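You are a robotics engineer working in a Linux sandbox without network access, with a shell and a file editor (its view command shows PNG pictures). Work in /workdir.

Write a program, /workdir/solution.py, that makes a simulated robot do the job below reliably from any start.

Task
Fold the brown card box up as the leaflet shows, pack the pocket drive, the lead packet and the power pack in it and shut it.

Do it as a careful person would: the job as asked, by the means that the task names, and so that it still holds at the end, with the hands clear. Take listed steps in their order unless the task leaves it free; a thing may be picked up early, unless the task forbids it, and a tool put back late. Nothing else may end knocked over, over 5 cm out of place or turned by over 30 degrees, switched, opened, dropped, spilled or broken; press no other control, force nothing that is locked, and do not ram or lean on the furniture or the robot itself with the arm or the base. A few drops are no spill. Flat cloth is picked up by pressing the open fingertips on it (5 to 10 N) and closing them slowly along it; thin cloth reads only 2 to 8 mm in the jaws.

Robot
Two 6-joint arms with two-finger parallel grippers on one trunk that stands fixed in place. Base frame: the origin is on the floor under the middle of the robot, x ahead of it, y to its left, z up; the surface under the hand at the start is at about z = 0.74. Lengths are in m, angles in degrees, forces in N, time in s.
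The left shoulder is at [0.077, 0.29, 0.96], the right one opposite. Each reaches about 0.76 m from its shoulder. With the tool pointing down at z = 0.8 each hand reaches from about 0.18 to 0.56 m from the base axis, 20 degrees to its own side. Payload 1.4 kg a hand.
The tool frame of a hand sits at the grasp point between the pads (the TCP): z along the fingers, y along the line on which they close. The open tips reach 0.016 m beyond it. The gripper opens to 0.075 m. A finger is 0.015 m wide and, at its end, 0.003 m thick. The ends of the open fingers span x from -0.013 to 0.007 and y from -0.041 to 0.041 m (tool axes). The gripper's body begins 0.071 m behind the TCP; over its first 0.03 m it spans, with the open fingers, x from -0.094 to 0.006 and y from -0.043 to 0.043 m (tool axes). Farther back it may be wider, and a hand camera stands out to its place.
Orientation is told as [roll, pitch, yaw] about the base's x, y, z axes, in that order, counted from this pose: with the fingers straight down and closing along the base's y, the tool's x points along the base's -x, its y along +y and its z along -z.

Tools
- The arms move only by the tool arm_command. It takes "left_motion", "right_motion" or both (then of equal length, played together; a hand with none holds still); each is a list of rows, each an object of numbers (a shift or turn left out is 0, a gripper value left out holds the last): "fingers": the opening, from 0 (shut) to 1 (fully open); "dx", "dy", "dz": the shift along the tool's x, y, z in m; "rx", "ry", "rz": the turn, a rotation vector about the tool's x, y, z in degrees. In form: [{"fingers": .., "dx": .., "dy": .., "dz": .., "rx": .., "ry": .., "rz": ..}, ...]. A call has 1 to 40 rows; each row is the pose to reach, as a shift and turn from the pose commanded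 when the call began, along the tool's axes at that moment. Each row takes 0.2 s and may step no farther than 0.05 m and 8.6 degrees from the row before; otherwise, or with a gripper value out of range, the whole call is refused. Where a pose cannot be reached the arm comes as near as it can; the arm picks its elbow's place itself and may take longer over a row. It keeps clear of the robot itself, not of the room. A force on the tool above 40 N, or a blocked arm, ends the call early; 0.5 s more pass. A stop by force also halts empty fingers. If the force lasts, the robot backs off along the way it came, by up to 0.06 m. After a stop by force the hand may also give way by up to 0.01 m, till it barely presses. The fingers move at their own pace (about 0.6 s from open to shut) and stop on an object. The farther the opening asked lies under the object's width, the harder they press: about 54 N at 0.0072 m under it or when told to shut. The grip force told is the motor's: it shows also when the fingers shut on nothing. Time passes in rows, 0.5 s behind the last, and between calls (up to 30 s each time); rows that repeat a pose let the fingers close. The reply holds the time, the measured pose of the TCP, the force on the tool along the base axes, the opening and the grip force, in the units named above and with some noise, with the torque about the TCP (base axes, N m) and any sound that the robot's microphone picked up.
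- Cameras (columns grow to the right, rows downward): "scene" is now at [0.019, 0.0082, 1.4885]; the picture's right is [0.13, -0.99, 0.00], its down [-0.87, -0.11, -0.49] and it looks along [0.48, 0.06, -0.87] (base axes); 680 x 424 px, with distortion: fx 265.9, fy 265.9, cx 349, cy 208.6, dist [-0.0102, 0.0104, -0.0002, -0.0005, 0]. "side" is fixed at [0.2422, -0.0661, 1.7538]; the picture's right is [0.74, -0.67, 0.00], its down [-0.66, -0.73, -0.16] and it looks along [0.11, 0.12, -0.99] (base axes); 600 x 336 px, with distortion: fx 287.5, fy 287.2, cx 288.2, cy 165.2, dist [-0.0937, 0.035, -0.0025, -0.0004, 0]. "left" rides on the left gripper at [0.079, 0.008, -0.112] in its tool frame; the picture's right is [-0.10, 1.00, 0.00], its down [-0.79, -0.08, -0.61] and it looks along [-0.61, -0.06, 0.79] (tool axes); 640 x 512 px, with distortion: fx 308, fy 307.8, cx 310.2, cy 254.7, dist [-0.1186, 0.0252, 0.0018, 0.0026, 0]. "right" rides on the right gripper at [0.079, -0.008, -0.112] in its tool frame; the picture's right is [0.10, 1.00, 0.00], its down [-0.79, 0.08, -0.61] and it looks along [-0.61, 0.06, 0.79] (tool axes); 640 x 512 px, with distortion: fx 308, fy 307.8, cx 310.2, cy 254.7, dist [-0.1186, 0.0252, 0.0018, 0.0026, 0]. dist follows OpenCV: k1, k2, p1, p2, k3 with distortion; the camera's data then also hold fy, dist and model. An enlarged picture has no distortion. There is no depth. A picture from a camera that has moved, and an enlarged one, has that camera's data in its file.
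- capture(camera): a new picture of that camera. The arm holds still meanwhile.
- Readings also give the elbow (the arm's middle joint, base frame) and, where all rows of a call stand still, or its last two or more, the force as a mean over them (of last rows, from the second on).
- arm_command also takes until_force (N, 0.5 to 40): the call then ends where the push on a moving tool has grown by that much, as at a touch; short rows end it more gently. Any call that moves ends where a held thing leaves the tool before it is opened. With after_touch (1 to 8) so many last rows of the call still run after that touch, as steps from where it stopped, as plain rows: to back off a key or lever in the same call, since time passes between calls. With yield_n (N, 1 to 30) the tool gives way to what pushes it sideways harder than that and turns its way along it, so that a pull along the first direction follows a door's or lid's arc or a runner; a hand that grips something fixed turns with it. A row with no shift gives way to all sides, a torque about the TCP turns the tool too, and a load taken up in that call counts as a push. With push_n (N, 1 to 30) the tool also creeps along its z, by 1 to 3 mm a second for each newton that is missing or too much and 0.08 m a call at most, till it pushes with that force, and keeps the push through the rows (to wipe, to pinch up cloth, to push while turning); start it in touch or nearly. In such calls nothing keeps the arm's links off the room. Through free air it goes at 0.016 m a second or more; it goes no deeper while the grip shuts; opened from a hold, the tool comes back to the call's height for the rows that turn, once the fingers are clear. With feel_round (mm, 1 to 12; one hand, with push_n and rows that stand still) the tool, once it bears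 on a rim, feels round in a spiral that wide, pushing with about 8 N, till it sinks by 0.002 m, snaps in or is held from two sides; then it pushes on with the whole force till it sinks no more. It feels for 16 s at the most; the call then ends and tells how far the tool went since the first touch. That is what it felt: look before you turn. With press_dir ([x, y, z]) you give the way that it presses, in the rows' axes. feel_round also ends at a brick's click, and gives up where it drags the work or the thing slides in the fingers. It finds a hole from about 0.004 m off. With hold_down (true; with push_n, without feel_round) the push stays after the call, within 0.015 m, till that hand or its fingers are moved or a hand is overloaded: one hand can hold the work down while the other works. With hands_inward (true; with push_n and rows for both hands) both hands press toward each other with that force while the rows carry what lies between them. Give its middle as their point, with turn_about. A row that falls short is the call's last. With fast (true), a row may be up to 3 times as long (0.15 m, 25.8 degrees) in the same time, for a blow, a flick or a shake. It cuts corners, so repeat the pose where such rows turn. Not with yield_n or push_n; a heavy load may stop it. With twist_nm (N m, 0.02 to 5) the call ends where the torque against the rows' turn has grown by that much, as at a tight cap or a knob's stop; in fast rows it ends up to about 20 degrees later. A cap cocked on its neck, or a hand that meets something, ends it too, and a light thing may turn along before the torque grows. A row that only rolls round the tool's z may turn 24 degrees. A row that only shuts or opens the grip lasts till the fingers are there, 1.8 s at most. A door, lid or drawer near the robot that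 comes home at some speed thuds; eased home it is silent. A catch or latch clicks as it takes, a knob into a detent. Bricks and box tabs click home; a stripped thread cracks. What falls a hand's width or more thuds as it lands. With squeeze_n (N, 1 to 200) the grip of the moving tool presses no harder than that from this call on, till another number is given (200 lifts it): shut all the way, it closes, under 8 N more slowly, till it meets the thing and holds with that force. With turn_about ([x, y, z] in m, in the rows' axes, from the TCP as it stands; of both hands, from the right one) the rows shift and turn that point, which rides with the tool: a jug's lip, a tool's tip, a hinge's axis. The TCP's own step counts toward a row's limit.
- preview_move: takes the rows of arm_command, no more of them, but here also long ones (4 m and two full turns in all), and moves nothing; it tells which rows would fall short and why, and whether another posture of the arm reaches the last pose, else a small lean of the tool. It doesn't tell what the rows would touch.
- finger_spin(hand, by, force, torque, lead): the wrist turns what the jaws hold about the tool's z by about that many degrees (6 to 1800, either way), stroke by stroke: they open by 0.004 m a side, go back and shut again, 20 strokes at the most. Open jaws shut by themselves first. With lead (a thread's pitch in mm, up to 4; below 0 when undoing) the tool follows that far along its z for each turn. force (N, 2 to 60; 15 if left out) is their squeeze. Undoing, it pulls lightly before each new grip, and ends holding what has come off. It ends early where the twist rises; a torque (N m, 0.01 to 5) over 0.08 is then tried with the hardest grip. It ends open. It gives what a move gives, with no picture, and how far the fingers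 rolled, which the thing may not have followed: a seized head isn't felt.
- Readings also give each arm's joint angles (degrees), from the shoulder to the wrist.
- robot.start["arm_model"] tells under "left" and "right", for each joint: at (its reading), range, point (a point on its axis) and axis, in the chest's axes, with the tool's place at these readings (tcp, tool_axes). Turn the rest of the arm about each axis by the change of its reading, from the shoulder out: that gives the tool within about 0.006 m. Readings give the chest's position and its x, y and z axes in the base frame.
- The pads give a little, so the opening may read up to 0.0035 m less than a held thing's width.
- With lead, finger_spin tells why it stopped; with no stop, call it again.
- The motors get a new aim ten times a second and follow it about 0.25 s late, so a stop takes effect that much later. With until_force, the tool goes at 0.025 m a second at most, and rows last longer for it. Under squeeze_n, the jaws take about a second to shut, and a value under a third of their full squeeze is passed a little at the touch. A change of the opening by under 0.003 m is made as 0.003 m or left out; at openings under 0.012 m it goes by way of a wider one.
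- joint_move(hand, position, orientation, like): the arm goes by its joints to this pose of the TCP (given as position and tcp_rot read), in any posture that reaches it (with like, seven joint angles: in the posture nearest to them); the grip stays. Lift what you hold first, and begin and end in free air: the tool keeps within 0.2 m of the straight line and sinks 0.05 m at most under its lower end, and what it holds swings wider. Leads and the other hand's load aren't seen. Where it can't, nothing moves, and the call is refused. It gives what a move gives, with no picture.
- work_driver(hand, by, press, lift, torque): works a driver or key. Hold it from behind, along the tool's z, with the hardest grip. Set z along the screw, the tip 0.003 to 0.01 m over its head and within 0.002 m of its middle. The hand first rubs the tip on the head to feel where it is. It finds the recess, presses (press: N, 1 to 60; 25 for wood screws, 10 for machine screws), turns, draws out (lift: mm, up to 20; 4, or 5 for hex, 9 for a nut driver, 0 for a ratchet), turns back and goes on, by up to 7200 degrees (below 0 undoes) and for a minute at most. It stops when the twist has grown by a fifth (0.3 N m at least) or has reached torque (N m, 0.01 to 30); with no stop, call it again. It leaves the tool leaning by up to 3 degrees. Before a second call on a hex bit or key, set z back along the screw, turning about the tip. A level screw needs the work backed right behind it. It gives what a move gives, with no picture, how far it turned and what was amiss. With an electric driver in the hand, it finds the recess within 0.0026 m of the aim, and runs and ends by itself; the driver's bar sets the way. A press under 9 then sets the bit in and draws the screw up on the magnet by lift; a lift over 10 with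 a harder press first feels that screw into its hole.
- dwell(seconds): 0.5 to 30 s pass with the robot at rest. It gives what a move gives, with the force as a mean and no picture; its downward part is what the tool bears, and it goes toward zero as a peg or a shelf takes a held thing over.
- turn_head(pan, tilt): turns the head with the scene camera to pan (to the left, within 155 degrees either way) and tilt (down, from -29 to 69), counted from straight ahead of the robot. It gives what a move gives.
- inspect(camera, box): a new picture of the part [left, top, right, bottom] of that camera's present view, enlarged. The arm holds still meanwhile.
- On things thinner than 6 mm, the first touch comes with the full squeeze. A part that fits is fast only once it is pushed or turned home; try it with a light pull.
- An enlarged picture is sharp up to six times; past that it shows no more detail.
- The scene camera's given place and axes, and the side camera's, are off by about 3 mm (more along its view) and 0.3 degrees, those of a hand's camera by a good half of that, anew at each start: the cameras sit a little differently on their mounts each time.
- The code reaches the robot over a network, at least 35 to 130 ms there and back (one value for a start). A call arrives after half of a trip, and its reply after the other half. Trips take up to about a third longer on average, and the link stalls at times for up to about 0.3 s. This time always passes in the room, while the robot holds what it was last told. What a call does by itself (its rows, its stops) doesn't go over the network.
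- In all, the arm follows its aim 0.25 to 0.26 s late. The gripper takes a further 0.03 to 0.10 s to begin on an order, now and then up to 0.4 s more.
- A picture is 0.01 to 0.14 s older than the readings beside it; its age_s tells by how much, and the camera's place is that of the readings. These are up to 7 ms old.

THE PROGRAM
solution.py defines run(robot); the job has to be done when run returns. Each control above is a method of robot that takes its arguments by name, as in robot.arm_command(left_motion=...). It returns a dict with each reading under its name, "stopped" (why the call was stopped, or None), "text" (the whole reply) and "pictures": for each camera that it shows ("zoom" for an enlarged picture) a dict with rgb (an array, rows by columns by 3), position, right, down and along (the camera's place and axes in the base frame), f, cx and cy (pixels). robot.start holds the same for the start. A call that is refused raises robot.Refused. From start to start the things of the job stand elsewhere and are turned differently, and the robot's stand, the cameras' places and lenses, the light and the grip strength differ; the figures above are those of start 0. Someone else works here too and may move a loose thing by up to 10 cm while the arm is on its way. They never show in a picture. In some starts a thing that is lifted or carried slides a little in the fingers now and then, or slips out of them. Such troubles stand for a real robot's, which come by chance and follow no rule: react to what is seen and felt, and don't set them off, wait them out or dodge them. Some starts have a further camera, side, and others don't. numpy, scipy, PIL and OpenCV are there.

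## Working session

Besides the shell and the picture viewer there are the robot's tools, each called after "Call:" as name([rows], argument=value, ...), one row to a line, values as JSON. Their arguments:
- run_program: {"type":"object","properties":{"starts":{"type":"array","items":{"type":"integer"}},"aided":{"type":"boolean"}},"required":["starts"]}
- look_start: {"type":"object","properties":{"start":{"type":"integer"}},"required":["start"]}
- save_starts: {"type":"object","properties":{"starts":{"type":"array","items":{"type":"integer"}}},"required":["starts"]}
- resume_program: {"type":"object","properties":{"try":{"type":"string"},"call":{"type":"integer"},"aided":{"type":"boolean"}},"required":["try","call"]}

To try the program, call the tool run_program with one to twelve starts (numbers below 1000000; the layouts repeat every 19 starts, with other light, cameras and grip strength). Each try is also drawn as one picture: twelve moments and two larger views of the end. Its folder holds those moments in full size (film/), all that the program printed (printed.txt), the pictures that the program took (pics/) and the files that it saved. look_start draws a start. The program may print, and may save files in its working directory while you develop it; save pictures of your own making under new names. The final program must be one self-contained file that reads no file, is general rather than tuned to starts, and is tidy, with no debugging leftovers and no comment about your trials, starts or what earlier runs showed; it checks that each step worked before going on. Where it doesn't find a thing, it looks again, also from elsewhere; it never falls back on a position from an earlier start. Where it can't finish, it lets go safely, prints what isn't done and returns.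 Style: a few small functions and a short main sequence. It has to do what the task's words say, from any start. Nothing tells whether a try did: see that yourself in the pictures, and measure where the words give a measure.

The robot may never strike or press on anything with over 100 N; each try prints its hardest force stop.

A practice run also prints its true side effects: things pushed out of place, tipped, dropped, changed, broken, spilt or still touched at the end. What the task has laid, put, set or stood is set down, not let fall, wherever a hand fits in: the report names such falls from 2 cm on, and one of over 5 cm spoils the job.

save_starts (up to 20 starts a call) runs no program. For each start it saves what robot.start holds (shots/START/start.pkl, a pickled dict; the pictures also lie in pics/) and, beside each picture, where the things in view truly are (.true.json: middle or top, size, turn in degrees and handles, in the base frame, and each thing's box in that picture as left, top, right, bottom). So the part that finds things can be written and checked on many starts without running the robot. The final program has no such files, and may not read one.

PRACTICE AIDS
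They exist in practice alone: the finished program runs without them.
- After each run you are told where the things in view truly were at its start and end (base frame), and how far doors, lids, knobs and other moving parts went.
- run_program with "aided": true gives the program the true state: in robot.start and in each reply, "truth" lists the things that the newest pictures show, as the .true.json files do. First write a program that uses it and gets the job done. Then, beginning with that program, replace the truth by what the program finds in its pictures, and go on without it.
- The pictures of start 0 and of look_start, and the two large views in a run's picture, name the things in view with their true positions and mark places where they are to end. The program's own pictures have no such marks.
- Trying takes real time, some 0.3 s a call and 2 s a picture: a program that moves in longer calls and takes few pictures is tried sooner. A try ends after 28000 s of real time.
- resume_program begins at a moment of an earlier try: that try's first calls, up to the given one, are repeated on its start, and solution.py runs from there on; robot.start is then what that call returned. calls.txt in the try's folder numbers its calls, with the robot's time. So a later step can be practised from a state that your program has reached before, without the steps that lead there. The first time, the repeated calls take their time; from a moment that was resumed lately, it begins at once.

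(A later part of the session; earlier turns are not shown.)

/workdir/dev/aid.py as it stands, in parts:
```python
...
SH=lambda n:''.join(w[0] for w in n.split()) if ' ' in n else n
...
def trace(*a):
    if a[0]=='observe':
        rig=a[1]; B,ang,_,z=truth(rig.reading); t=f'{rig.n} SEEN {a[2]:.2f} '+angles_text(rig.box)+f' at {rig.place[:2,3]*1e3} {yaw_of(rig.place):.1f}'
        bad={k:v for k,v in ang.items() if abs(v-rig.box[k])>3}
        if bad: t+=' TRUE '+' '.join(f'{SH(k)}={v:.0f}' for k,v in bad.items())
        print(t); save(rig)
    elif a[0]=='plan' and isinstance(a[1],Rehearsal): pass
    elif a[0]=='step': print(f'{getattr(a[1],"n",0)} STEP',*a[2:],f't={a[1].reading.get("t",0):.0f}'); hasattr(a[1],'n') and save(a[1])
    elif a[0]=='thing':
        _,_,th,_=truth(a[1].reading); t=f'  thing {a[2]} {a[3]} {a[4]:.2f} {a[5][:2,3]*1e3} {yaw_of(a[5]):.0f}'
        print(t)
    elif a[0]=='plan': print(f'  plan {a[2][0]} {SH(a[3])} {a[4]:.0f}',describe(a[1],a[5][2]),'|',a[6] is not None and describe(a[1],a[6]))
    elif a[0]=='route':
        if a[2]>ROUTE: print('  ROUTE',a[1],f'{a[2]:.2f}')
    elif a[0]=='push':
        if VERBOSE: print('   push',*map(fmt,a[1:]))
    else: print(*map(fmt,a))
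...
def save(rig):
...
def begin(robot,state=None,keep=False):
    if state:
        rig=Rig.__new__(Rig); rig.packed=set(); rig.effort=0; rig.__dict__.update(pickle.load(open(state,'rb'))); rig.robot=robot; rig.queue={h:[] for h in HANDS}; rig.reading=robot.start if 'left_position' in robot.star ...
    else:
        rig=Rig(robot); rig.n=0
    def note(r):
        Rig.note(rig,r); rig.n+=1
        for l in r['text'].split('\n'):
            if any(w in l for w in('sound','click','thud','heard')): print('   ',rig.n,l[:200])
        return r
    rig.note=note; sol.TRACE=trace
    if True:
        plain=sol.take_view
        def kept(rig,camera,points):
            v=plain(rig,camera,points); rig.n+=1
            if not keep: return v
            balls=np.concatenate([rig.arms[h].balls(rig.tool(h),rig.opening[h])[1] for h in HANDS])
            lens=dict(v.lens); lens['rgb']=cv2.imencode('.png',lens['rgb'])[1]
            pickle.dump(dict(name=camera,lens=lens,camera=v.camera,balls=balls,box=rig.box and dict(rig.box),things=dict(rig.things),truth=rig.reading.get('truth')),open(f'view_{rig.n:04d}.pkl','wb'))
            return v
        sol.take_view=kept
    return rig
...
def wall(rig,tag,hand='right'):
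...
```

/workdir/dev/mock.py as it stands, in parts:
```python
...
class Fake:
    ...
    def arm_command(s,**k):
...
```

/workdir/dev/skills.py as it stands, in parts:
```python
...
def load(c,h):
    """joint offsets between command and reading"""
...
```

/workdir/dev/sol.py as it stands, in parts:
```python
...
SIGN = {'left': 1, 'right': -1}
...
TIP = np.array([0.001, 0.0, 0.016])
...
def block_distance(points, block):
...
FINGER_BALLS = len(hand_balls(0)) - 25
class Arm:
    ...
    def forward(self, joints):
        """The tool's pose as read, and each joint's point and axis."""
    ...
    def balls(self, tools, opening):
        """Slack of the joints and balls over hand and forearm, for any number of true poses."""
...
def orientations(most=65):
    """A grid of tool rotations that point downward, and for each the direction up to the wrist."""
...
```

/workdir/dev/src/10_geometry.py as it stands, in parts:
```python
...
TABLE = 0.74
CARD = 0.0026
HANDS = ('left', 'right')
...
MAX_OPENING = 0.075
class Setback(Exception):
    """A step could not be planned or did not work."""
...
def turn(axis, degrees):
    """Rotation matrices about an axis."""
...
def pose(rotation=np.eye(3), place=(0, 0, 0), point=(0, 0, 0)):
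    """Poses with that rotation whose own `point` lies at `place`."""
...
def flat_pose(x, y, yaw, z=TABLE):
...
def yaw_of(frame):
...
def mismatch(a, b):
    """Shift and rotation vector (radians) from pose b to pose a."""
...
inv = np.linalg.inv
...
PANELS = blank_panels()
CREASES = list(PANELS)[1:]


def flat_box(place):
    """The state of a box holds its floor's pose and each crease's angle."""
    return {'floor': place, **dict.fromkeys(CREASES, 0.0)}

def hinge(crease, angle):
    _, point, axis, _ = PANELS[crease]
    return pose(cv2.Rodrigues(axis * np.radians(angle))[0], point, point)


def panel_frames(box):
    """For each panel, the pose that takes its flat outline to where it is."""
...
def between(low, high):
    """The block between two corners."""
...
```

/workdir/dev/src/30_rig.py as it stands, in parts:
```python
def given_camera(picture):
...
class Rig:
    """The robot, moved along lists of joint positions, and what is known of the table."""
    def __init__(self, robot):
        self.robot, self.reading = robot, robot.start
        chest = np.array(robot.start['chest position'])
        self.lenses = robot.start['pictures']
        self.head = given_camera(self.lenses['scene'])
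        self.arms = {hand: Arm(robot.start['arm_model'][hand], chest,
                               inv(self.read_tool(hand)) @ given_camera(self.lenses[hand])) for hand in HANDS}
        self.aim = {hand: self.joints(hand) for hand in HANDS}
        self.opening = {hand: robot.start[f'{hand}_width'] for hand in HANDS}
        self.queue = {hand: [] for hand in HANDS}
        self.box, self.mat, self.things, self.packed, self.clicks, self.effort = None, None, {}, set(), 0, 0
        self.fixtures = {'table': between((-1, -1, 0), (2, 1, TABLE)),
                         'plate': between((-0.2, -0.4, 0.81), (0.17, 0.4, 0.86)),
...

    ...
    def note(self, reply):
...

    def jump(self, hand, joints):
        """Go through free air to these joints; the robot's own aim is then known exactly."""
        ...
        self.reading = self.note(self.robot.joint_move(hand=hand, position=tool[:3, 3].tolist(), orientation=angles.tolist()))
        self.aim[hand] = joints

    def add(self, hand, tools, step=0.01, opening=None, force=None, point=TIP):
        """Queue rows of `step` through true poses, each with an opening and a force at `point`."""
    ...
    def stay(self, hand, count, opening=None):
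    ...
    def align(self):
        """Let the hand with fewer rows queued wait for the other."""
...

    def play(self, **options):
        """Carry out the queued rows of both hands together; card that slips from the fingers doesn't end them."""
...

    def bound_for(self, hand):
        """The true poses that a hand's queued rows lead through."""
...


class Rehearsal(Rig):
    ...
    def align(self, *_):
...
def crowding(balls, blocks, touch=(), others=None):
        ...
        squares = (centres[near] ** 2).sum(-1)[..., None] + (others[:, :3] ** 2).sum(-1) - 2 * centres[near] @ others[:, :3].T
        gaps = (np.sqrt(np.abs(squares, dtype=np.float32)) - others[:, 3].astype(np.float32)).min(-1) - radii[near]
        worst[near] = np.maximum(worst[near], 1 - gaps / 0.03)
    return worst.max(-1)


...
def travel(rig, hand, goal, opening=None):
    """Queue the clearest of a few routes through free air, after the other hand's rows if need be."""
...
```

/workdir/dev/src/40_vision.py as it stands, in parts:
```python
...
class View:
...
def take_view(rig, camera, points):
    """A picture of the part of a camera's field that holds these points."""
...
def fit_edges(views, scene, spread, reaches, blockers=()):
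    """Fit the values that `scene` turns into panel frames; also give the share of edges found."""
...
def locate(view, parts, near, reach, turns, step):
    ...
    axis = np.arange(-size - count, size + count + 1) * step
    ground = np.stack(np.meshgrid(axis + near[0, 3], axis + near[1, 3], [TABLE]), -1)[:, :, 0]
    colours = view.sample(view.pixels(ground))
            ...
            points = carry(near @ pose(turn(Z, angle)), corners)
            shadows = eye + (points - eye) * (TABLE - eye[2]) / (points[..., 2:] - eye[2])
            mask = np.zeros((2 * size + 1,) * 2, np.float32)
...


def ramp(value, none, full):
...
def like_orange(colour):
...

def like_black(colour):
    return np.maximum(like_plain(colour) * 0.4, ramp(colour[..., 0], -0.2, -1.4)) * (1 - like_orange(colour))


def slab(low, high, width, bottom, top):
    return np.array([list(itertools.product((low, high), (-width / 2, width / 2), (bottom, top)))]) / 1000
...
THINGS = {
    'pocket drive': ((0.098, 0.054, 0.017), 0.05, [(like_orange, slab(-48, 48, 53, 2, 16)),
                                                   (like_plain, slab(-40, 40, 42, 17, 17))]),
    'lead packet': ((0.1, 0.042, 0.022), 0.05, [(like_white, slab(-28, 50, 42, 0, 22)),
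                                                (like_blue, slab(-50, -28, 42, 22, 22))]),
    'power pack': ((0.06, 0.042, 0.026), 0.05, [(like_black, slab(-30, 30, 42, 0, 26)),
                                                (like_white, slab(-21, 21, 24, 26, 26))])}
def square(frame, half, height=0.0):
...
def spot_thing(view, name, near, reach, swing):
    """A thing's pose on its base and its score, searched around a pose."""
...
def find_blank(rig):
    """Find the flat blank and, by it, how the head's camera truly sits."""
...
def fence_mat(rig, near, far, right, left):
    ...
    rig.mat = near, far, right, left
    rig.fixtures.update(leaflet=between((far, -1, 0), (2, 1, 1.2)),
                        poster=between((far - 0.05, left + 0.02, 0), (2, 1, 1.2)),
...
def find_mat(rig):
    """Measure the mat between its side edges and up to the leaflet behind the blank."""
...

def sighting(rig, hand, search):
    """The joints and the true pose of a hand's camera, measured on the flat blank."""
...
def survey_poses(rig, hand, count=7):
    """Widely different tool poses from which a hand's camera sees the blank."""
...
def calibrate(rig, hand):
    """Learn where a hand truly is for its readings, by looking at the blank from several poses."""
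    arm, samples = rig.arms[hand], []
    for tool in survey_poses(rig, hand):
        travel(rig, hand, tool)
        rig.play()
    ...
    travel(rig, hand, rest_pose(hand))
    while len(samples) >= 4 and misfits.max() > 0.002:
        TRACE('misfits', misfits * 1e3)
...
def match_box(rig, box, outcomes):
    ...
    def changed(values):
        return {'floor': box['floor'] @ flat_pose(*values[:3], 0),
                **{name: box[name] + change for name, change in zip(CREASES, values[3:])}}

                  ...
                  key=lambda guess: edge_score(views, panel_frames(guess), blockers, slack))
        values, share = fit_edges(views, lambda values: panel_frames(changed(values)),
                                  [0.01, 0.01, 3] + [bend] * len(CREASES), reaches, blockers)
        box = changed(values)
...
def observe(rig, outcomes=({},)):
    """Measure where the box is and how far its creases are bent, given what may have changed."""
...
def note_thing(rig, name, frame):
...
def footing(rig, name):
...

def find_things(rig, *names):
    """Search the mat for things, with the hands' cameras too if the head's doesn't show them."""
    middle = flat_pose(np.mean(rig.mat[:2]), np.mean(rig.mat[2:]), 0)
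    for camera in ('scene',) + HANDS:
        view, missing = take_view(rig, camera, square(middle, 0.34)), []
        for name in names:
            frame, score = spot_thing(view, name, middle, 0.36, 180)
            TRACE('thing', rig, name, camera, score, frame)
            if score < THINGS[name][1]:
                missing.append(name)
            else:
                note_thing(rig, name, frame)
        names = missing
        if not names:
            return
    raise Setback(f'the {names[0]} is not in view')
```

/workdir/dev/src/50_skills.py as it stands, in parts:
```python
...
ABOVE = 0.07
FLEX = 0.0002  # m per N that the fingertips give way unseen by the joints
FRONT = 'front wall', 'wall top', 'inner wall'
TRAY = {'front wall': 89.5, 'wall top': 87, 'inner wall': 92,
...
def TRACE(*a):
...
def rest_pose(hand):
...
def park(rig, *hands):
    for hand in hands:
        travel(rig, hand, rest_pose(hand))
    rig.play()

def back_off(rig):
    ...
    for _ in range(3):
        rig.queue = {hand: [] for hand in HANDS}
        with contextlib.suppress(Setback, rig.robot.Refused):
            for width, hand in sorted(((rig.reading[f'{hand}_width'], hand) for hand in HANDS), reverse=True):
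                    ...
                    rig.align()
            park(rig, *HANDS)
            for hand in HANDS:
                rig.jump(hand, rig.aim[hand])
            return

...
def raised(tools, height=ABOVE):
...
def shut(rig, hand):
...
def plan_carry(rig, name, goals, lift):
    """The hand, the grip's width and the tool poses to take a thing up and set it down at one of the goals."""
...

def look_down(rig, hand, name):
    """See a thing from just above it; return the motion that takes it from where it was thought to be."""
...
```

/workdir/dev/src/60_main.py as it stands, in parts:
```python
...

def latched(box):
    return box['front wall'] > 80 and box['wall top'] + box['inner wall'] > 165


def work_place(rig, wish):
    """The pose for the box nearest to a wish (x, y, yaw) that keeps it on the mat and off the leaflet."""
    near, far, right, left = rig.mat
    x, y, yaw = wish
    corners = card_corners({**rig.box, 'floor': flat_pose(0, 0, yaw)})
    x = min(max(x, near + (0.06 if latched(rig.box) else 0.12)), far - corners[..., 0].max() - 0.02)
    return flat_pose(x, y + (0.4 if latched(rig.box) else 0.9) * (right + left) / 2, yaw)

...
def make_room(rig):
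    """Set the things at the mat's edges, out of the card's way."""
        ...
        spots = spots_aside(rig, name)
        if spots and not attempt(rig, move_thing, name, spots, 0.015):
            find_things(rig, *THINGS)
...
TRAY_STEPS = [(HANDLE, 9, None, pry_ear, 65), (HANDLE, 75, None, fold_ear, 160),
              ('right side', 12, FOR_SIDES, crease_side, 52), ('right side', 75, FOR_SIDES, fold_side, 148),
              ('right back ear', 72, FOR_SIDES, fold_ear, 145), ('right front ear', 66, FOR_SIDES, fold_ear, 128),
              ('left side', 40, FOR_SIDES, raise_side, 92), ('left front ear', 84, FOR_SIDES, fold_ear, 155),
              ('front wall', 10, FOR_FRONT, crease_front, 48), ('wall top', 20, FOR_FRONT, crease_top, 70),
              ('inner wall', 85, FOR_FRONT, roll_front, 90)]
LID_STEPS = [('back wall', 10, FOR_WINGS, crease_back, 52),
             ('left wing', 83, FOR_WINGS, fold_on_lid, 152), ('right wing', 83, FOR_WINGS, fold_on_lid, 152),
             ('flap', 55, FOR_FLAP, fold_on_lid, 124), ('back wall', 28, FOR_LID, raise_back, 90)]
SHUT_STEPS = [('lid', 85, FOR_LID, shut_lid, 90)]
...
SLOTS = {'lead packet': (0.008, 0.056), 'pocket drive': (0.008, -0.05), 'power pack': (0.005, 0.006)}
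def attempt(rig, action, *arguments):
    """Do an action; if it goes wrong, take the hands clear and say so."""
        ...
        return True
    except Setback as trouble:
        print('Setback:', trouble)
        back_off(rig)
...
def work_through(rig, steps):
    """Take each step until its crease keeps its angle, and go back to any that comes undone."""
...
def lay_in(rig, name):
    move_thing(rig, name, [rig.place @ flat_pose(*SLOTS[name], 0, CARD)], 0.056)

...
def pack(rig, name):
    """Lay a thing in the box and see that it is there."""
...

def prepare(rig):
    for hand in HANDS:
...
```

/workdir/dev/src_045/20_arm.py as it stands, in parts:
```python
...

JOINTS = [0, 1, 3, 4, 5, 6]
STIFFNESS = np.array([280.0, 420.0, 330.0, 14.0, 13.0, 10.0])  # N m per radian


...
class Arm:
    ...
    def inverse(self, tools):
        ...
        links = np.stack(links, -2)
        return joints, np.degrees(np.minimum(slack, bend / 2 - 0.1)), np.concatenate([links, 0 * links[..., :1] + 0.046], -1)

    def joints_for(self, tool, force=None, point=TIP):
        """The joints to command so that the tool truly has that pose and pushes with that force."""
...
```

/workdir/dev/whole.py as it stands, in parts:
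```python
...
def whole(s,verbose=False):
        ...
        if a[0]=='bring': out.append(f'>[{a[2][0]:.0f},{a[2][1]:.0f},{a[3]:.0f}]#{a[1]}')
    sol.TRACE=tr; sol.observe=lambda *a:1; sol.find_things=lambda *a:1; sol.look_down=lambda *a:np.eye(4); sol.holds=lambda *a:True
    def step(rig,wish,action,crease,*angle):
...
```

```bash
cd /workdir; python - <<'EOF'
def edit(p,*pairs):
    s=open(p).read()
    for old,new in pairs:
        if isinstance(old,tuple):
            a=s.index(old[0]); b=s.index(old[1],a) if old[1] else len(s); s=s[:a]+new+s[b:]
        else:
            assert s.count(old)==1,(p,old,s.count(old)); s=s.replace(old,new)
    open(p,'w').write(s)
open('dev/ed.py','w').write('''def edit(p,*pairs):
    p='/workdir/dev/src/'+p; s=open(p).read()
    for old,new in pairs:
        if isinstance(old,tuple):
            a=s.index(old[0]); b=s.index(old[1],a) if old[1] else len(s); s=s[:a]+new+s[b:]
        else:
            assert s.count(old)==1,(p,old,s.count(old)); s=s.replace(old,new)
    open(p,'w').write(s)
''')
edit('dev/src/10_geometry.py',
 ('''def hinge(crease, angle):''','''def latched(box):
    return box['front wall'] > 80 and box['wall top'] + box['inner wall'] > 165


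def loose_creases(box):
    """The creases that can have moved: those worked on, or next to one, and not held by the latched wall."""
    return [name for name in CREASES if not (latched(box) and name in TRAY)
            and any(box[crease] for crease in (name, PANELS[name][0]) if crease != 'floor')]


def hinge(crease, angle):'''),
 ('''CREASES = list(PANELS)[1:]
''','''CREASES = list(PANELS)[1:]
FRONT = 'front wall', 'wall top', 'inner wall'
TRAY = {'front wall': 89.5, 'wall top': 87, 'inner wall': 92,
        **{f'{hand} {part}': 90 for hand in HANDS for part in ('side', 'front ear')}}
'''))
edit('dev/src/20_arm.py',("0 * links[..., :1] + 0.046]","0 * links[..., :1] + LINK]"),
 ("JOINTS = [0, 1, 3, 4, 5, 6]\n","JOINTS = [0, 1, 3, 4, 5, 6]\nLINK = 0.046  # radius of the balls over the forearm\n"))
edit('dev/src/30_rig.py',
 ('''        gaps = (np.sqrt(np.abs(squares, dtype=np.float32)) - others[:, 3].astype(np.float32)).min(-1) - radii[near]
''','''        gaps = np.sqrt(np.abs(squares, dtype=np.float32)) - others[:, 3].astype(np.float32)
        gaps[..., -6:, others[:, 3] == LINK] -= 0.042
        gaps = gaps.min(-1) - radii[near]
'''),
 ('''    def jump(self, hand, joints):''','''    def turn_head(self, pan, tilt):
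        self.robot.turn_head(pan=pan, tilt=tilt)
        self.head = given_camera(self.robot.capture(camera='scene')['pictures']['scene'])

    def jump(self, hand, joints):'''))
edit('dev/src/40_vision.py',
 (("def like_black(colour):","def slab("),'''def like_black(colour):
    return ramp(colour[..., 0], -0.2, -1) * (1 - like_orange(colour))


'''),
 ("'power pack': ((0.06, 0.042, 0.026), 0.05,","'power pack': ((0.06, 0.042, 0.026), 0.12,"),
 ("axis + near[1, 3], [TABLE]), -1)","axis + near[1, 3], near[2, 3]), -1)"),
 ("(TABLE - eye[2]) / (points","(near[2, 3] - eye[2]) / (points"),
 (("    rig.fixtures.update(leaflet=","                        leads="),'''
    def board(x, y):
        frame, half = between((0, y, -0.1), (0.4, 1, 0.5))
        return pose(turn(Y, 20), (x, 0, TABLE)) @ frame, half

    rig.fixtures.update(leaflet=board(far, right + 0.01), poster=board(far - 0.05, left + 0.02),
'''),
 ('''def sighting(rig''','''def find_table(rig):
    """Find the blank and the mat; where they don't show, turn the head and look again."""
    for glance in (0, 58), (15, 50), (-15, 66), None:
        try:
            find_blank(rig)
            return find_mat(rig)
        except Setback:
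            if not glance:
                raise
            rig.turn_head(*glance)


def sighting(rig'''),
 ("    for tool in survey_poses(rig, hand):\n","    arm.errors = 0 * arm.errors\n    for tool in [*survey_poses(rig, hand), rest_pose(hand)]:\n"),
 ("    travel(rig, hand, rest_pose(hand))\n    while len(samples)","    while len(samples)"),
 ("for name, change in zip(CREASES, values[3:])}}","for name, change in zip(loose, values[3:])}}"),
 ("        return {'floor': box['floor'] @ flat_pose(*values[:3], 0),","        return {**box, 'floor': box['floor'] @ flat_pose(*values[:3], 0),"),
 ("        values, share = fit_edges(views, lambda values: panel_frames(changed(values)),\n                                  [0.01, 0.01, 3] + [bend] * len(CREASES)",
  "        loose = loose_creases(box)\n        values, share = fit_edges(views, lambda values: panel_frames(changed(values)),\n                                  [0.01, 0.01, 3] + [bend] * len(loose)"),
 (("def find_things(rig",None),'''def find_things(rig, *names):
    """Search for things near their last places, then all over the mat, then with the hands' cameras."""
    middle, names = flat_pose(np.mean(rig.mat[:2]), np.mean(rig.mat[2:]), 0), list(names)
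    for camera in ('scene',) + HANDS:
        view = take_view(rig, camera, square(middle, 0.34))
        for name in names[:]:
            last = [(footing(rig, name), 0.12)] if name in rig.things else []
            for near, reach in last + [(middle, 0.36)]:
                frame, score = spot_thing(view, name, near, reach, 180)
                TRACE('thing', rig, name, camera, score, frame)
                if score > THINGS[name][1]:
                    note_thing(rig, name, frame)
                    names.remove(name)
                    break
        if not names:
            return
    raise Setback(f'the {names[0]} is not in view')
'''))
edit('dev/src/50_skills.py',
 (("FRONT = 'front wall'","PINCH = "),''),
 (("def look_down(rig",None),'''def look_down(rig, hand, name, expected):
    """See a thing from close above; return the motion that takes it from where it was expected."""
    frame, score = spot_thing(take_view(rig, hand, square(expected, 0.09, 0.03)), name, expected, 0.02, 16)
    TRACE('thing', rig, name, hand, score, frame, expected)
    if score < THINGS[name][1] or np.linalg.norm(frame[:3, 3] - expected[:3, 3]) > 0.015:
        raise Setback(f'the {name} has moved')
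    return frame @ inv(expected)


def lower(rig, hand, tool):
    """Go down to a pose in stages, and no farther than to anything in the way."""
    for height in 0.028, 0.018, 0.008, 0:
        if rig.tool(hand)[2, 3] > tool[2, 3] + height + 0.004 or not height:
            rig.add(hand, raised(tool, height), 0.012)
            rig.play()
            if height and rig.tool(hand)[2, 3] > tool[2, 3] + height + 0.004:
                raise Setback(f'something is under the {hand} hand')


def holds(rig, hand, width):
    return abs(rig.reading[f'{hand}_width'] - width) < 0.006


def take_up(rig, hand, name, width, path):
    """Grip a thing at the start of a path, which is corrected by what the hand sees on the way."""
    travel(rig, hand, path[0], min(width + 0.025, MAX_OPENING))
    for height in ABOVE, 0.03:
        rig.add(hand, raised(path[1], height), 0.015)
        rig.play()
        change = look_down(rig, hand, name, footing(rig, name))
        path[:3] = change @ path[:3]
        note_thing(rig, name, change @ footing(rig, name))
    lower(rig, hand, path[1])
    rig.stay(hand, 5, 0)
    rig.play(squeeze_n=12)
    TRACE('grip', name, width * 1e3, rig.reading[f'{hand}_width'] * 1e3)


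def carry_over(rig, hand, name, width, path, into_box):
    """Carry a gripped thing down to its goal, allowing for its slide in the fingers and the box's on the mat."""
    in_hand, place = inv(path[1]) @ footing(rig, name), rig.place
    for tool in path[2:4]:
        if holds(rig, hand, width):
            rig.add(hand, tool, 0.02)
            rig.play()
    if not holds(rig, hand, width):
        raise Setback(f'the {name} is not in the fingers')
    goal = path[4] @ in_hand
    slide = inv(path[3]) @ look_down(rig, hand, name, path[3] @ in_hand) @ path[3]
    if into_box:
        observe(rig)
        goal = rig.place @ inv(place) @ goal
        if np.linalg.norm(mismatch(rig.place, place) * (1, 1, 1, 0, 0, 0.1)) > 0.025:
            raise Setback('the box has moved')
    tool = goal @ inv(slide @ in_hand)
    rig.add(hand, raised(tool, path[3][2, 3] - tool[2, 3]), 0.012)
    lower(rig, hand, tool)
    note_thing(rig, name, goal)
    return tool


def set_down(rig, hand, tool, width):
    rig.add(hand, tool, 0.012)
    rig.stay(hand, 1)
    rig.stay(hand, 4, width + 0.006)
    rig.add(hand, raised(tool), 0.02)
    park(rig, hand)


def move_thing(rig, name, goals, into_box=False):
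    """Take a thing up and set it down at a goal; if it can't get there, put it back."""
    hand, width, path = plan_carry(rig, name, goals, 0.056 if into_box else 0.015)
    take_up(rig, hand, name, width, path)
    try:
        tool = carry_over(rig, hand, name, width, path, into_box)
    except Setback:
        if holds(rig, hand, width):
            now = rig.tool(hand)
            rig.add(hand, [raised(now, path[2][2, 3] - now[2, 3]), path[2]], 0.015)
            set_down(rig, hand, path[1], width)
        raise
    set_down(rig, hand, tool, width)
'''))
edit('dev/src/60_main.py',
 (("def latched(box):","def work_place"),''),
 ("attempt(rig, move_thing, name, spots, 0.015)","attempt(rig, move_thing, name, spots)"),
 ("0, CARD)], 0.056)","0, CARD)], into_box=True)"),
 ("    except Setback as trouble:\n        print('Setback:', trouble)","    except (Setback, rig.robot.Refused) as trouble:\n        print('Setback:', trouble)"),
 (("def prepare(rig):",None),'''def learn_hands(rig):
    """Calibrate both hands on the blank, which has to stay where it is meanwhile."""
    place = rig.place
    for hand in HANDS:
        calibrate(rig, hand)
    observe(rig)
    if np.linalg.norm(mismatch(rig.place, place) * (1, 1, 1, 0, 0, 0.2)) > 0.004:
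        raise Setback('the box has moved')


def prepare(rig):
    for hand in HANDS:
        rig.jump(hand, rig.arms[hand].joints_for(rest_pose(hand)))
    for _ in range(3):
        find_table(rig)
        find_things(rig, *THINGS)
        if attempt(rig, learn_hands):
            return
    raise Setback('the hands cannot be calibrated')


def do_job(rig):
    prepare(rig)
    make_room(rig)
    work_through(rig, TRAY_STEPS)
    work_through(rig, LID_STEPS)
    for name in SLOTS:
        pack(rig, name)
    work_through(rig, SHUT_STEPS)


def not_done(rig):
    """What is left of the job, in words."""
    box = rig.box or flat_box(np.eye(4))
    unfolded = dict.fromkeys(crease for crease, least, *_ in TRAY_STEPS + LID_STEPS if box[crease] < least)
    return ([f'fold the {crease}' for crease in unfolded] + [f'pack the {name}' for name in SLOTS if name not in rig.packed]
            + ['shut the lid'])


def run(robot):
    rig = Rig(robot)
    if attempt(rig, do_job):
        print('The box is folded, packed and shut.')
    else:
        print('Not done:', ', '.join(not_done(rig)))
'''))
s=open('dev/aid.py').read()
s=s.replace("""        print(t)
    elif a[0]=='plan': print""","""        if len(a)>6: t=f'  look {SH(a[2])} {a[4]:.2f} {(inv(a[6])@a[5])[:2,3]*1e3} {yaw_of(inv(a[6])@a[5]):.0f}'
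        print(t)
    elif a[0]=='plan': print""")
open('dev/aid.py','w').write(s)
s=open('dev/whole.py').read()
s=s.replace("sol.look_down=lambda *a:np.eye(4);","sol.look_down=lambda *a:np.eye(4); sol.TRAY=TRAY;")
open('dev/whole.py','w').write(s)
EOF
sh dev/build.sh; (timeout 570 python dev/whole.py 0,1,2,3,7 > /tmp/w1.txt 2>&1 &  timeout 570 python dev/whole.py 13,6,10,15,8 > /tmp/w2.txt 2>&1; wait); cat /tmp/w1.txt /tmp/w2.txt | cut -c1-620
```

```text
0 OK [ 181.2  698.  -249.   229. ] sim 580 cpu 87 r:lp=18 r:pd=3 l:lbe=5 l:lbe=38 l:lbe=44 r:rs=44 r:rbe=28 >[383,-9,4]#2 l:lbe=1 r:rfe=33 l:lbe=68 l:lfe=34 >[385,-29,40]#1 l:lbe=1 l:lbe=44 r:iw=71 r:fw=25 l:lbe=27 l:fw=61 >[280,-64,20]#1 l:ls=0 r:rs=45 l:lw=68 r:rw=91 >[300,-94,53]#2 r:rs=0 l:flap=55 >[385,-34,48]#1 r:ls=0 l:lid=18 r:lp=17 r:pd=13 l:pp=30 l:lid=43
1 OK [ 137.7  640.  -246.   252. ] sim 608 cpu 129 r:lp=18 l:pp=10 r:pd=3 l:lbe=6 l:lbe=32 l:lbe=27 r:rs=39 r:rbe=29 >[325,3,4]#2 l:lbe=1 r:rfe=47 l:lbe=80 l:lfe=61 >[345,-47,40]#4 l:lbe=1 l:lbe=50 >[370,-17,53]#4 r:lbe=1 r:iw=64 r:fw=20 l:lbe=29 l:fw=63 >[280,-59,20]#1 l:ls=0 r:rs=46 l:lw=68 r:rw=87 >[300,-89,53]#2 r:rs=0 l:flap=55 >[385,-29,48]#1 r:ls=1 l:lid=20 r:lp=17 r:pd=13 l:pp=27 l:lid=42
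2 OK [ 139.3  636.  -297.   199. ] sim 588 cpu 137 r:pd=11 r:lp=10 l:lbe=5 l:lbe=29 l:lbe=28 r:rs=44 r:rbe=29 >[321,-44,4]#3 l:lbe=1 r:rfe=59 l:lbe=79 l:lfe=60 >[341,-64,40]#2 l:lbe=1 l:lbe=50 >[366,-94,53]#3 l:lbe=1 r:iw=55 r:fw=20 l:lbe=28 l:fw=64 >[280,-80,20]#1 l:ls=0 r:rs=42 l:lw=69 r:rw=88 >[300,-110,53]#1 r:rs=0 l:flap=50 >[381,-50,48]#1 r:ls=0 l:lid=19 r:lp=13 r:pd=13 l:pp=24 l:lid=43
3 OK [ 296.7  800.  -347.   149. ] sim 624 cpu 66 r:lp=20 l:pp=25 r:pd=6 l:lbe=18 l:lbe=48 >[417,-89,4]#3 r:lbe=21 l:lbe=57 r:rs=43 r:rbe=38 r:rfe=37 l:lbe=47 l:lfe=28 >[417,-139,53]#1 l:lbe=10 l:lbe=43 r:iw=46 r:fw=20 l:lbe=26 l:fw=61 >[357,-100,20]#1 l:ls=0 r:rs=49 l:lw=87 r:rw=104 >[357,-160,53]#2 r:ls=0 l:flap=50 >[385,-100,48]#1 l:ls=0 l:lid=16 r:lp=25 r:pd=13 r:pp=50 l:lid=43
7 OK [ 239.1  745.  -295.   169. ] sim 599 cpu 75 r:lp=21 l:pp=15 r:pd=9 l:lbe=0 l:lbe=31 >[385,-57,4]#1 l:lbe=1 l:lbe=40 r:rs=43 r:rbe=36 r:rfe=35 l:lbe=49 l:lfe=36 >[385,-77,40]#1 l:lbe=1 l:lbe=40 r:iw=72 r:fw=30 l:lbe=27 l:fw=63 >[299,-85,20]#1 l:ls=0 r:rs=42 l:lw=82 r:rw=88 >[300,-115,53]#1 r:rs=0 l:flap=50 >[385,-85,48]#1 r:rs=0 l:lid=16 r:lp=17 r:pd=13 l:pp=37 l:lid=43
rss 229.26
13 OK [ 236.9  745.  -154.   348. ] sim 630 cpu 87 r:lp=35 l:pp=40 r:pd=8 l:pp=0 l:lbe=5 l:lbe=33 l:lbe=32 r:rs=44 r:rbe=52 r:rfe=27 l:lbe=67 l:lfe=32 >[385,67,53]#1 l:lbe=1 l:lbe=48 r:iw=38 r:fw=0 l:lbe=76 l:fw=49 >[297,-21,20]#1 l:ls=0 r:rs=42 l:lw=76 >[297,39,20]#13 l:ls=0 r:rw=84 >[300,-51,53]#2 r:rs=0 l:flap=56 >[385,39,48]#1 l:ls=0 l:lid=19 r:lp=21 r:pd=13 l:pp=27 l:lid=35
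6 OK [ 124.7  651.  -195.   305. ] sim 615 cpu 97 r:lp=24 l:pp=9 r:pd=7 l:lbe=5 l:lbe=28 l:lbe=27 r:rs=40 r:rbe=29 >[336,50,4]#2 l:lbe=1 r:rfe=47 l:lbe=68 l:lfe=51 >[356,30,40]#4 l:lbe=1 l:lbe=57 >[381,30,53]#2 l:lbe=1 r:iw=40 r:fw=2 l:lbe=76 l:fw=42 >[280,-38,20]#1 l:ls=0 r:rs=50 l:lw=73 >[255,-8,20]#10 r:rs=0 r:rw=79 >[300,-68,53]#2 r:rs=0 l:flap=55 >[385,-8,48]#1 l:ls=0 l:lid=16 r:lp=21 r:pd=13 l:pp=23 l:lid=36
10 OK [ 223.9  748.  -302.   200. ] sim 590 cpu 63 r:lp=39 l:pp=0 r:pd=1 l:lbe=8 l:lbe=33 l:lbe=49 r:rs=45 r:rbe=28 r:rfe=37 l:lbe=49 l:lfe=29 >[385,-66,53]#1 l:lbe=5 l:lbe=51 r:iw=44 r:fw=20 l:lbe=27 l:fw=63 >[284,-80,20]#1 l:ls=0 r:rs=44 l:lw=68 r:rw=88 >[300,-110,53]#1 r:rs=0 l:flap=54 >[385,-50,48]#1 r:ls=0 l:lid=16 r:lp=17 r:pd=13 l:pp=29 l:lid=43
15 OK [ 138.8  639.  -136.   346. ] sim 634 cpu 120 l:pp=20 r:lp=21 r:pd=3 l:lbe=5 l:lbe=31 l:lbe=28 r:rs=44 r:rbe=45 r:rfe=38 l:lbe=67 >[324,95,4]#3 l:lbe=1 l:lfe=62 >[344,45,40]#4 l:lbe=1 l:lbe=57 >[369,75,53]#4 l:lbe=1 r:iw=65 >[344,75,40]#5 l:lbe=1 r:fw=40 l:lbe=28 l:fw=57 >[280,-18,33]#1 l:rs=0 r:rs=43 l:lw=72 >[255,12,33]#12 l:rs=0 r:rw=88 >[275,-18,40]#2 l:rs=0 l:flap=50 >[384,42,48]#1 l:ls=10 l:lid=17 r:lp=21 r:pd=13 l:pp=23 l:lid=35
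8 OK [ 127.8  649.  -198.   298. ] sim 615 cpu 108 r:lp=18 l:pp=4 r:pd=7 l:lbe=5 l:lbe=28 l:lbe=30 r:rs=39 r:rbe=29 >[334,45,4]#2 l:lbe=1 r:rfe=47 l:lbe=72 l:lfe=51 >[354,25,40]#4 l:lbe=1 l:lbe=57 >[379,25,53]#2 l:lbe=1 r:iw=40 r:fw=4 l:lbe=78 l:fw=42 >[280,-40,20]#1 l:ls=0 r:rs=50 l:lw=73 >[255,-10,20]#10 r:rs=0 r:rw=78 >[300,-70,53]#2 r:rs=0 l:flap=58 >[385,-10,48]#1 l:ls=0 l:lid=17 r:lp=18 r:pd=13 l:pp=23 l:lid=37
rss 207.44
```

```bash
cd /workdir; cat > solution.py <<'EOF'
import os; os.environ['OMP_NUM_THREADS']='1'
import sys; sys.path.insert(0,'/workdir/dev')
from aid import *
def run(robot):
    rig=begin(robot)
    for hand in HANDS: rig.jump(hand, rig.arms[hand].joints_for(rest_pose(hand)))
    rng=np.random.default_rng(1); grid,up=orientations(55); out=[]
    while len(out)<260:
        paths={}
        for h in HANDS:
            R=grid[rng.integers(len(grid))]; x=rng.uniform(0.27,0.48); z=rng.uniform(0.76,0.84)
            paths[h]=pose(R,[(x,SIGN[h]*y,z) for y in np.linspace(0.16,-0.07,39)],TIP)
        sl={h:rig.arms[h].balls(paths[h],0.01) for h in HANDS}
        if any(sl[h][0].min()<4 or (block_distance(sl[h][1][...,:3],rig.fixtures['plate'])-sl[h][1][...,3]).min()<0.01 for h in HANDS): continue
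        g=lambda k:(np.linalg.norm(sl['left'][1][k][:,None,:3]-sl['right'][1][k][None,:,:3],axis=-1)-sl['left'][1][k][:,None,3]-sl['right'][1][k][None,:,3]).min()
        if g(0)<0.08 or min(g(k) for k in (20,29,38))>0: continue
        rows={}
        for h in HANDS:
            start=inv(rig.arms[h].forward(rig.aim[h])[0]); rows[h+'_motion']=[]
            for T in paths[h]:
                m=mismatch(start@T,np.eye(4)); rows[h+'_motion'].append(dict(zip(('dx','dy','dz','rx','ry','rz','fingers'),map(float,[*m[:3],*np.degrees(m[3:]),0.13]))))
        try: r=robot.preview_move(**rows); t=r['text']
        except robot.Refused as e: t='REFUSED '+str(e)
        out.append((paths,t))
        if len(out)<3: print(t[:600])
    pickle.dump((rig.arms,out),open('prev.pkl','wb'))
EOF
```

```text
(no output)
```

Call:
run_program(starts=[0], aided=true)

```text
start 0: the program ran to its end; ended at 24 s after 262 calls; force stops 0; side effects: none; picture: runs/063_start0/film.png
truly, at the start (base frame, m): brown card box middle [0.368, 0.021, 0.741], turned -106.0 degrees; pocket drive middle [0.368, -0.213, 0.748], turned 147.0 degrees; brown card box inside top [0.37, 0.02, 0.743], turned -106.0 degrees; lead packet middle [0.513, -0.221, 0.751], turned 63.0 degrees; power pack middle [0.315, 0.229, 0.753], turned -51.0 degrees; brown card box left front ear middle [0.307, 0.161, 0.741], turned to -0.0 degrees (shut 90.0, open 0.0); brown card box front wall middle [0.276, 0.047, 0.741], turned to -0.0 degrees (shut 90.0, open 0.0); brown card box wall top middle [0.252, 0.054, 0.741], turned to -0.0 degrees (shut 90.0, open 0.0); brown card box left side middle [0.401, 0.134, 0.741], turned to 0.0 degrees (shut 90.0, open 0.0); brown card box inner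 wall middle [0.229, 0.061, 0.741], turned to 0.0 degrees (shut 90.0, open 0.0); brown card box right side middle [0.336, -0.093, 0.741], turned to 0.0 degrees (shut 90.0, open 0.0); brown card box right back ear middle [0.427, -0.119, 0.741], turned to 0.0 degrees (shut 90.0, open 0.0); brown card box right front ear middle [0.242, -0.065, 0.741], turned to -0.0 degrees (shut 90.0, open 0.0); brown card box left back ear middle [0.492, 0.108, 0.741], turned to 0.0 degrees (shut 90.0, open 0.0); brown card box right lid wing middle [0.52, -0.135, 0.741], turned to 0.0 degrees (shut 90.0, open 0.0); brown card box back wall middle [0.46, -0.006, 0.741], turned to -0.0 degrees (shut 90.0, open 0.0)
truly, at the end (base frame, m): brown card box middle [0.368, 0.021, 0.741], turned -106.0 degrees; pocket drive middle [0.368, -0.213, 0.748], turned 147.0 degrees; brown card box inside top [0.37, 0.02, 0.743], turned -106.0 degrees; lead packet middle [0.513, -0.221, 0.751], turned 63.0 degrees; power pack middle [0.315, 0.229, 0.753], turned -51.0 degrees; blue usb plug middle [0.25, 0.328, 0.744], turned -90.0 degrees; red usb plug middle [0.25, 0.37, 0.744], turned -90.0 degrees; blue usb lead middle [0.405, 0.315, 0.743]; brown card box left front ear middle [0.307, 0.161, 0.741], turned to -0.0 degrees (shut 90.0, open 0.0); red usb lead middle [0.405, 0.357, 0.743]; brown card box left side middle [0.401, 0.134, 0.741], turned to 0.0 degrees (shut 90.0, open 0.0); brown card box right side middle [0.336, -0.093, 0.741], turned to 0.0 degrees (shut 90.0, open 0.0); usb hub middle [0.323, 0.5, 0.764], turned -90.0 degrees; brown card box right back ear middle [0.427, -0.119, 0.741], turned to 0.0 degrees (shut 90.0, open 0.0); brown card box right front ear middle [0.242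, -0.065, 0.741], turned to -0.0 degrees (shut 90.0, open 0.0); drive bank middle [0.462, 0.5, 0.785], turned -90.0 degrees
truly, parts that move: brown card box left front ear turns from 90 (shut) to 0 (open) degrees: -0 at the start, -0 to -0 on the way, -0 at the end; brown card box front wall turns from 90 (shut) to 0 (open) degrees: -0 at the start, -0 to -0 on the way, -0 at the end; brown card box wall top turns from 90 (shut) to 0 (open) degrees: -0 at the start, -0 to -0 on the way, -0 at the end; brown card box left side turns from 90 (shut) to 0 (open) degrees: 0 at the start, 0 to 0 on the way, 0 at the end; brown card box inner wall turns from 90 (shut) to 0 (open) degrees: 0 at the start, 0 to 0 on the way, 0 at the end; brown card box right side turns from 90 (shut) to 0 (open) degrees: 0 at the start, 0 to 0 on the way, 0 at the end; brown card box right back ear turns from 90 (shut) to 0 (open) degrees: 0 at the start, 0 to 0 on the way, 0 at the end; brown card box right front ear turns from 90 (shut) to 0 (open) degrees: -0 at the start, -0 to -0 on the way, -0 at the end
right hand would fall short: row 15 (row 15: the arm would meet the other arm; short by 0.006 m and 0.0 degrees; another posture of the arm reaches the last pose)
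every row is in reach
```

```bash
cd /workdir; cat > /tmp/pv.py <<'EOF'
import sys; sys.path.insert(0,'/workdir/dev')
from aid import *
import re,collections
arms,out=pickle.load(open('/workdir/runs/063_start0/prev.pkl','rb'))
print(collections.Counter(re.sub(r'[\d.]+','#',t)[:90] for _,t in out).most_common(6))
F=FINGER_BALLS
groups={'f':slice(0,F),'h':slice(F,F+19),'c':slice(F+19,F+25),'w':slice(F+25,F+27),'a':slice(F+27,F+31)}
rows=[]
for paths,t in out:
    m=re.findall(r'row (\d+): the arm would meet the other',t)
    k=min(map(int,m))-1 if m else None
    if k==0: continue
    B={h:arms[h].balls(paths[h],0.01)[1] for h in HANDS}
    def gaps(k):
        d=np.linalg.norm(B['left'][k][:,None,:3]-B['right'][k][None,:,:3],axis=-1)-B['left'][k][:,None,3]-B['right'][k][None,:,3]
        return {a+b:min(d[groups[a],groups[b]].min(),d[groups[b],groups[a]].min())*1e3 for a,b in itertools.combinations_with_replacement(groups,2)}
    rows.append((k,gaps(k) if k else None,[gaps(j) for j in range(0,k or 39,2)]+[gaps((k or 39)-1)]))
keys=list(rows[0][2][0])
print('least gap accepted',{n:round(min(g[n] for _,_,G in rows for g in G)) for n in keys})
fail=[g for k,g,_ in rows if k]; print(len(fail),len(rows))
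for g in sorted(fail,key=lambda g:-min(g.values()))[:25]:
    print(' '.join(f'{n}={v:.0f}' for n,v in sorted(g.items(),key=lambda x:x[1])[:5]))
EOF
python /tmp/pv.py
```

```text
[('every row is in reach', 169), ('left hand would fall short: row # (row #: the arm would meet the other arm; short by # m a', 65), ('right hand would fall short: row # (row #: the arm would meet the other arm; short by # m ', 17), ('left hand would fall short: row #, # (row #: the arm would meet the other arm; short by # ', 5), ('left hand would fall short: row #, #, # (row #: the arm would meet the other arm; short by', 4)]
least gap accepted {'ff': -24, 'fh': -40, 'fc': -29, 'fw': -46, 'fa': 4, 'hh': -55, 'hc': -50, 'hw': -73, 'ha': -63, 'cc': -34, 'cw': -60, 'ca': -25, 'ww': -87, 'wa': -88, 'aa': -84}
91 260
hw=29 fw=35 fh=40 ff=64 fc=68
hw=25 fw=42 cw=58 hc=63 hh=64
hc=21 hh=23 ww=25 hw=25 fh=26
hh=16 ww=19 fh=23 hw=28 wa=29
hh=16 hw=21 fh=22 hc=24 ww=27
hw=15 fw=29 cw=45 hh=55 ww=58
wa=13 aa=34 hc=49 fc=64 cc=91
hw=13 cw=20 fw=21 fh=42 hh=57
ww=10 hh=13 fh=16 hc=21 ff=25
ww=10 hw=21 cw=27 hh=36 fw=37
ww=8 hh=19 fh=27 cw=38 ff=43
wa=8 aa=30 ff=35 hc=39 fh=47
hw=7 fw=14 cw=17 ww=48 fh=52
cw=6 hc=54 cc=81 fc=91 hh=101
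fc=6 ww=16 wa=28 hc=35 hh=41
ww=5 hw=12 hc=14 cw=27 fc=30
hh=4 ww=7 hw=12 fh=21 ff=35
ww=2 fh=32 hh=33 hw=33 hc=37
ww=2 hh=19 fh=22 hc=36 hw=37
ww=2 hw=12 cw=45 wa=49 hh=67
cw=1 ff=27 fh=32 hh=37 hc=47
ww=1 hw=29 wa=33 fc=37 hc=44
fh=0 ff=5 cw=7 hh=43 fc=51
fc=-1 ww=16 hc=19 wa=23 cw=47
ww=-1 fh=-1 hh=8 cw=15 fc=18
```

```bash
cd /workdir; cat > /tmp/pv2.py <<'EOF'
import sys; sys.path.insert(0,'/workdir/dev')
from aid import *
import re,collections
arms,out=pickle.load(open('/workdir/runs/063_start0/prev.pkl','rb'))
for paths,t in out[:16]:
    B={h:arms[h].balls(paths[h],0.01)[1] for h in HANDS}
    g=lambda a,b:round((np.linalg.norm(a[:,None,:3]-b[None,:,:3],axis=-1)-a[:,None,3]-b[None,:,3]).min()*1e3)
    print(t[:130].replace('would fall short','').replace('the arm would meet the other arm','MEET'),'|',[g(B['left'][k],B['right'][k]) for k in range(8,39,3)])
EOF
python /tmp/pv2.py
```

```text
right hand : row 15 (row 15: MEET; short by 0.006 m and 0.0 degrees; another posture o | [66, 30, -2, -27, -47, -44, -52, -48, -59, -67, -55]
every row is in reach | [150, 116, 85, 57, 34, 13, -10, -22, -22, -36, -27]
every row is in reach | [229, 196, 164, 134, 99, 64, 31, 0, -22, -24, -22]
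right hand : row 20 (row 20: MEET; short by 0.005 m and 0.0 degrees; another posture o | [72, 37, 4, -16, -27, -18, -8, 1, 15, 21, 8]
left hand : row 9 (row 9: MEET; short by 0.003 m and 0.0 degrees; another posture of t | [-3, -39, -51, -17, -16, -20, -21, -18, -2, 16, 1]
left hand : row 28, 34 (row 28: MEET; short by 0.006 m and 0.0 degrees; another postur | [161, 126, 93, 63, 38, 23, 17, 11, -8, -26, -51]
every row is in reach | [18, -19, -53, -67, -51, -75, -71, -71, -62, -76, -59]
every row is in reach | [180, 145, 110, 76, 44, 17, 2, -19, -22, -25, -31]
every row is in reach | [220, 185, 150, 116, 84, 56, 39, 31, 8, 0, -22]
left hand : row 24 (row 24: MEET; short by 0.006 m and 0.0 degrees; another posture of | [112, 82, 56, 42, 34, 16, 0, -12, -16, -6, -17]
left hand : row 24 (row 24: MEET; short by 0.005 m and 0.0 degrees; another posture of | [121, 86, 54, 28, 12, 0, -10, -7, -4, 14, 9]
every row is in reach | [59, 30, -4, -31, -42, -45, -51, -59, -70, -64, -55]
left hand : row 28 (row 28: MEET; short by 0.004 m and 0.0 degrees; another posture of | [139, 104, 69, 36, 9, -9, -24, -17, -41, -60, -51]
every row is in reach | [143, 112, 84, 54, 23, 2, -18, -39, -52, -61, -59]
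every row is in reach | [30, -1, -25, -45, -40, -46, -44, -49, -32, -39, -34]
every row is in reach | [219, 185, 152, 120, 89, 56, 26, -5, -23, -25, -9]
```

```bash
cd /workdir; python - <<'EOF'
import sys; sys.path.insert(0,'dev')
from ed import edit
edit('20_arm.py',("0 * links[..., :1] + LINK]","0 * links[..., :1] + 0.046]"),("LINK = 0.046  # radius of the balls over the forearm\n",""))
edit('30_rig.py',
 ('''        gaps = np.sqrt(np.abs(squares, dtype=np.float32)) - others[:, 3].astype(np.float32)
        gaps[..., -6:, others[:, 3] == LINK] -= 0.042
        gaps = gaps.min(-1) - radii[near]
''','''        gaps = (np.sqrt(np.abs(squares, dtype=np.float32)) - others[:, 3].astype(np.float32)).min(-1) - radii[near]
'''),
 (("    def play(self","    def bound_for"),'''    def rows_of(self, hand, steps):
        start, rows = inv(self.arms[hand].forward(self.aim[hand])[0]), []
        for joints, width in steps:
            move = mismatch(start @ self.arms[hand].forward(joints)[0], np.eye(4))
            values = [*move[:3], *np.degrees(move[3:]), min(width / MAX_OPENING, 1)]
            rows.append(dict(zip(('dx', 'dy', 'dz', 'rx', 'ry', 'rz', 'fingers'), map(float, values))))
        return rows

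    def play(self, **options):
        """Carry out the queued rows of both hands together, going on after a slip or a wait for the other arm."""
        movers, hitches = [hand for hand in HANDS if self.queue[hand]], 0
        self.align()
        queue, self.queue = self.queue, {hand: [] for hand in HANDS}
        while queue['left']:
            motions = {f'{hand}_motion': self.rows_of(hand, queue[hand][:40]) for hand in movers}
            self.reading = self.note(self.robot.arm_command(**motions, **options))
            short = {hand: text for key, text in self.reading.items() for hand in HANDS if key.startswith(f'{hand} hand')}
            trouble = self.reading['stopped'] or ' '.join(short.values())
            done = min(int((re.findall(r'row (\\d+)', trouble) + [40])[0]), len(queue['left']))
            for hand in movers:
                self.aim[hand], self.opening[hand] = queue[hand][done - 1]
            if trouble:
                TRACE('stop', trouble, [self.reading[f'{hand}_contact_force'] for hand in HANDS])
                self.aim.update({hand: self.joints(hand) for hand in (movers if self.reading['stopped'] else short)})
                self.adrift.update(short)
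                hitches, done = hitches + 1, done - 1
                if hitches > 3 or not re.search('left the tool|other arm', trouble):
                    raise Setback(f'a hand was stopped: {trouble}')
                for hand in HANDS:
                    joints, width = queue[hand][done]
                    queue[hand][done:done] = [(q, width) for q in np.linspace(self.aim[hand], joints, 4)[1:-1]]
            queue = {hand: queue[hand][done:] for hand in HANDS}

'''),
 ("        self.queue = {hand: [] for hand in HANDS}\n        self.box,","        self.queue, self.adrift = {hand: [] for hand in HANDS}, set()\n        self.box,"),
 ("        self.aim[hand] = joints\n","        self.aim[hand] = joints\n        self.adrift.discard(hand)\n"))
edit('50_skills.py',
 ("""        travel(rig, hand, rest_pose(hand))
    rig.play()
""","""        travel(rig, hand, rest_pose(hand))
    rig.play()
    for hand in rig.adrift.intersection(hands):
        rig.jump(hand, rig.aim[hand])
"""),
 ("""            park(rig, *HANDS)
            for hand in HANDS:
                rig.jump(hand, rig.aim[hand])
            return""","""            return park(rig, *HANDS)"""),
 ("""        rig.queue = {hand: [] for hand in HANDS}
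        with""","""        rig.queue, rig.adrift = {hand: [] for hand in HANDS}, set(HANDS)
        with"""))
s=open('dev/aid.py').read()
s=s.replace("rig.packed=set(); rig.effort=0;","rig.packed=set(); rig.adrift=set(); rig.effort=0;")
open('dev/aid.py','w').write(s)
EOF
sh dev/build.sh; timeout 300 python dev/whole.py 3 | cut -c1-100; cat > solution.py <<'EOF'
import os; os.environ['OMP_NUM_THREADS']='1'
import sys; sys.path.insert(0,'/workdir/dev')
from aid import *
def run(robot):
    rig=begin(robot,keep=True)
    ok=attempt(rig,do_job); save(rig)
    sys.stdout.flush(); print('RESULT',ok,'' if ok else not_done(rig),'clicks',rig.clicks)
EOF
cp solution.py dev/stub_whole.py
```

```text
3 OK [ 296.7  800.  -347.   149. ] sim 616 cpu 59 r:lp=20 l:pp=25 r:pd=6 l:lbe=18 l:lbe=48 >[417,-89
rss 205.768
```

```bash
cd /workdir; cat > solution.py <<'EOF'
import os; os.environ['OMP_NUM_THREADS']='1'
import sys,contextlib; sys.path.insert(0,'/workdir/dev')
from aid import *
def run(robot):
    with open('log.txt','w',buffering=1) as f, contextlib.redirect_stdout(f):
        rig=begin(robot,keep=True)
        ok=attempt(rig,do_job); save(rig)
    print('RESULT',ok,'' if ok else not_done(rig)[:1],'clicks',rig.clicks,[l[9:70].strip() for l in open('log.txt') if l.startswith('Setback')])
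EOF
cp solution.py dev/stub_whole.py
```

```text
(no output)
```

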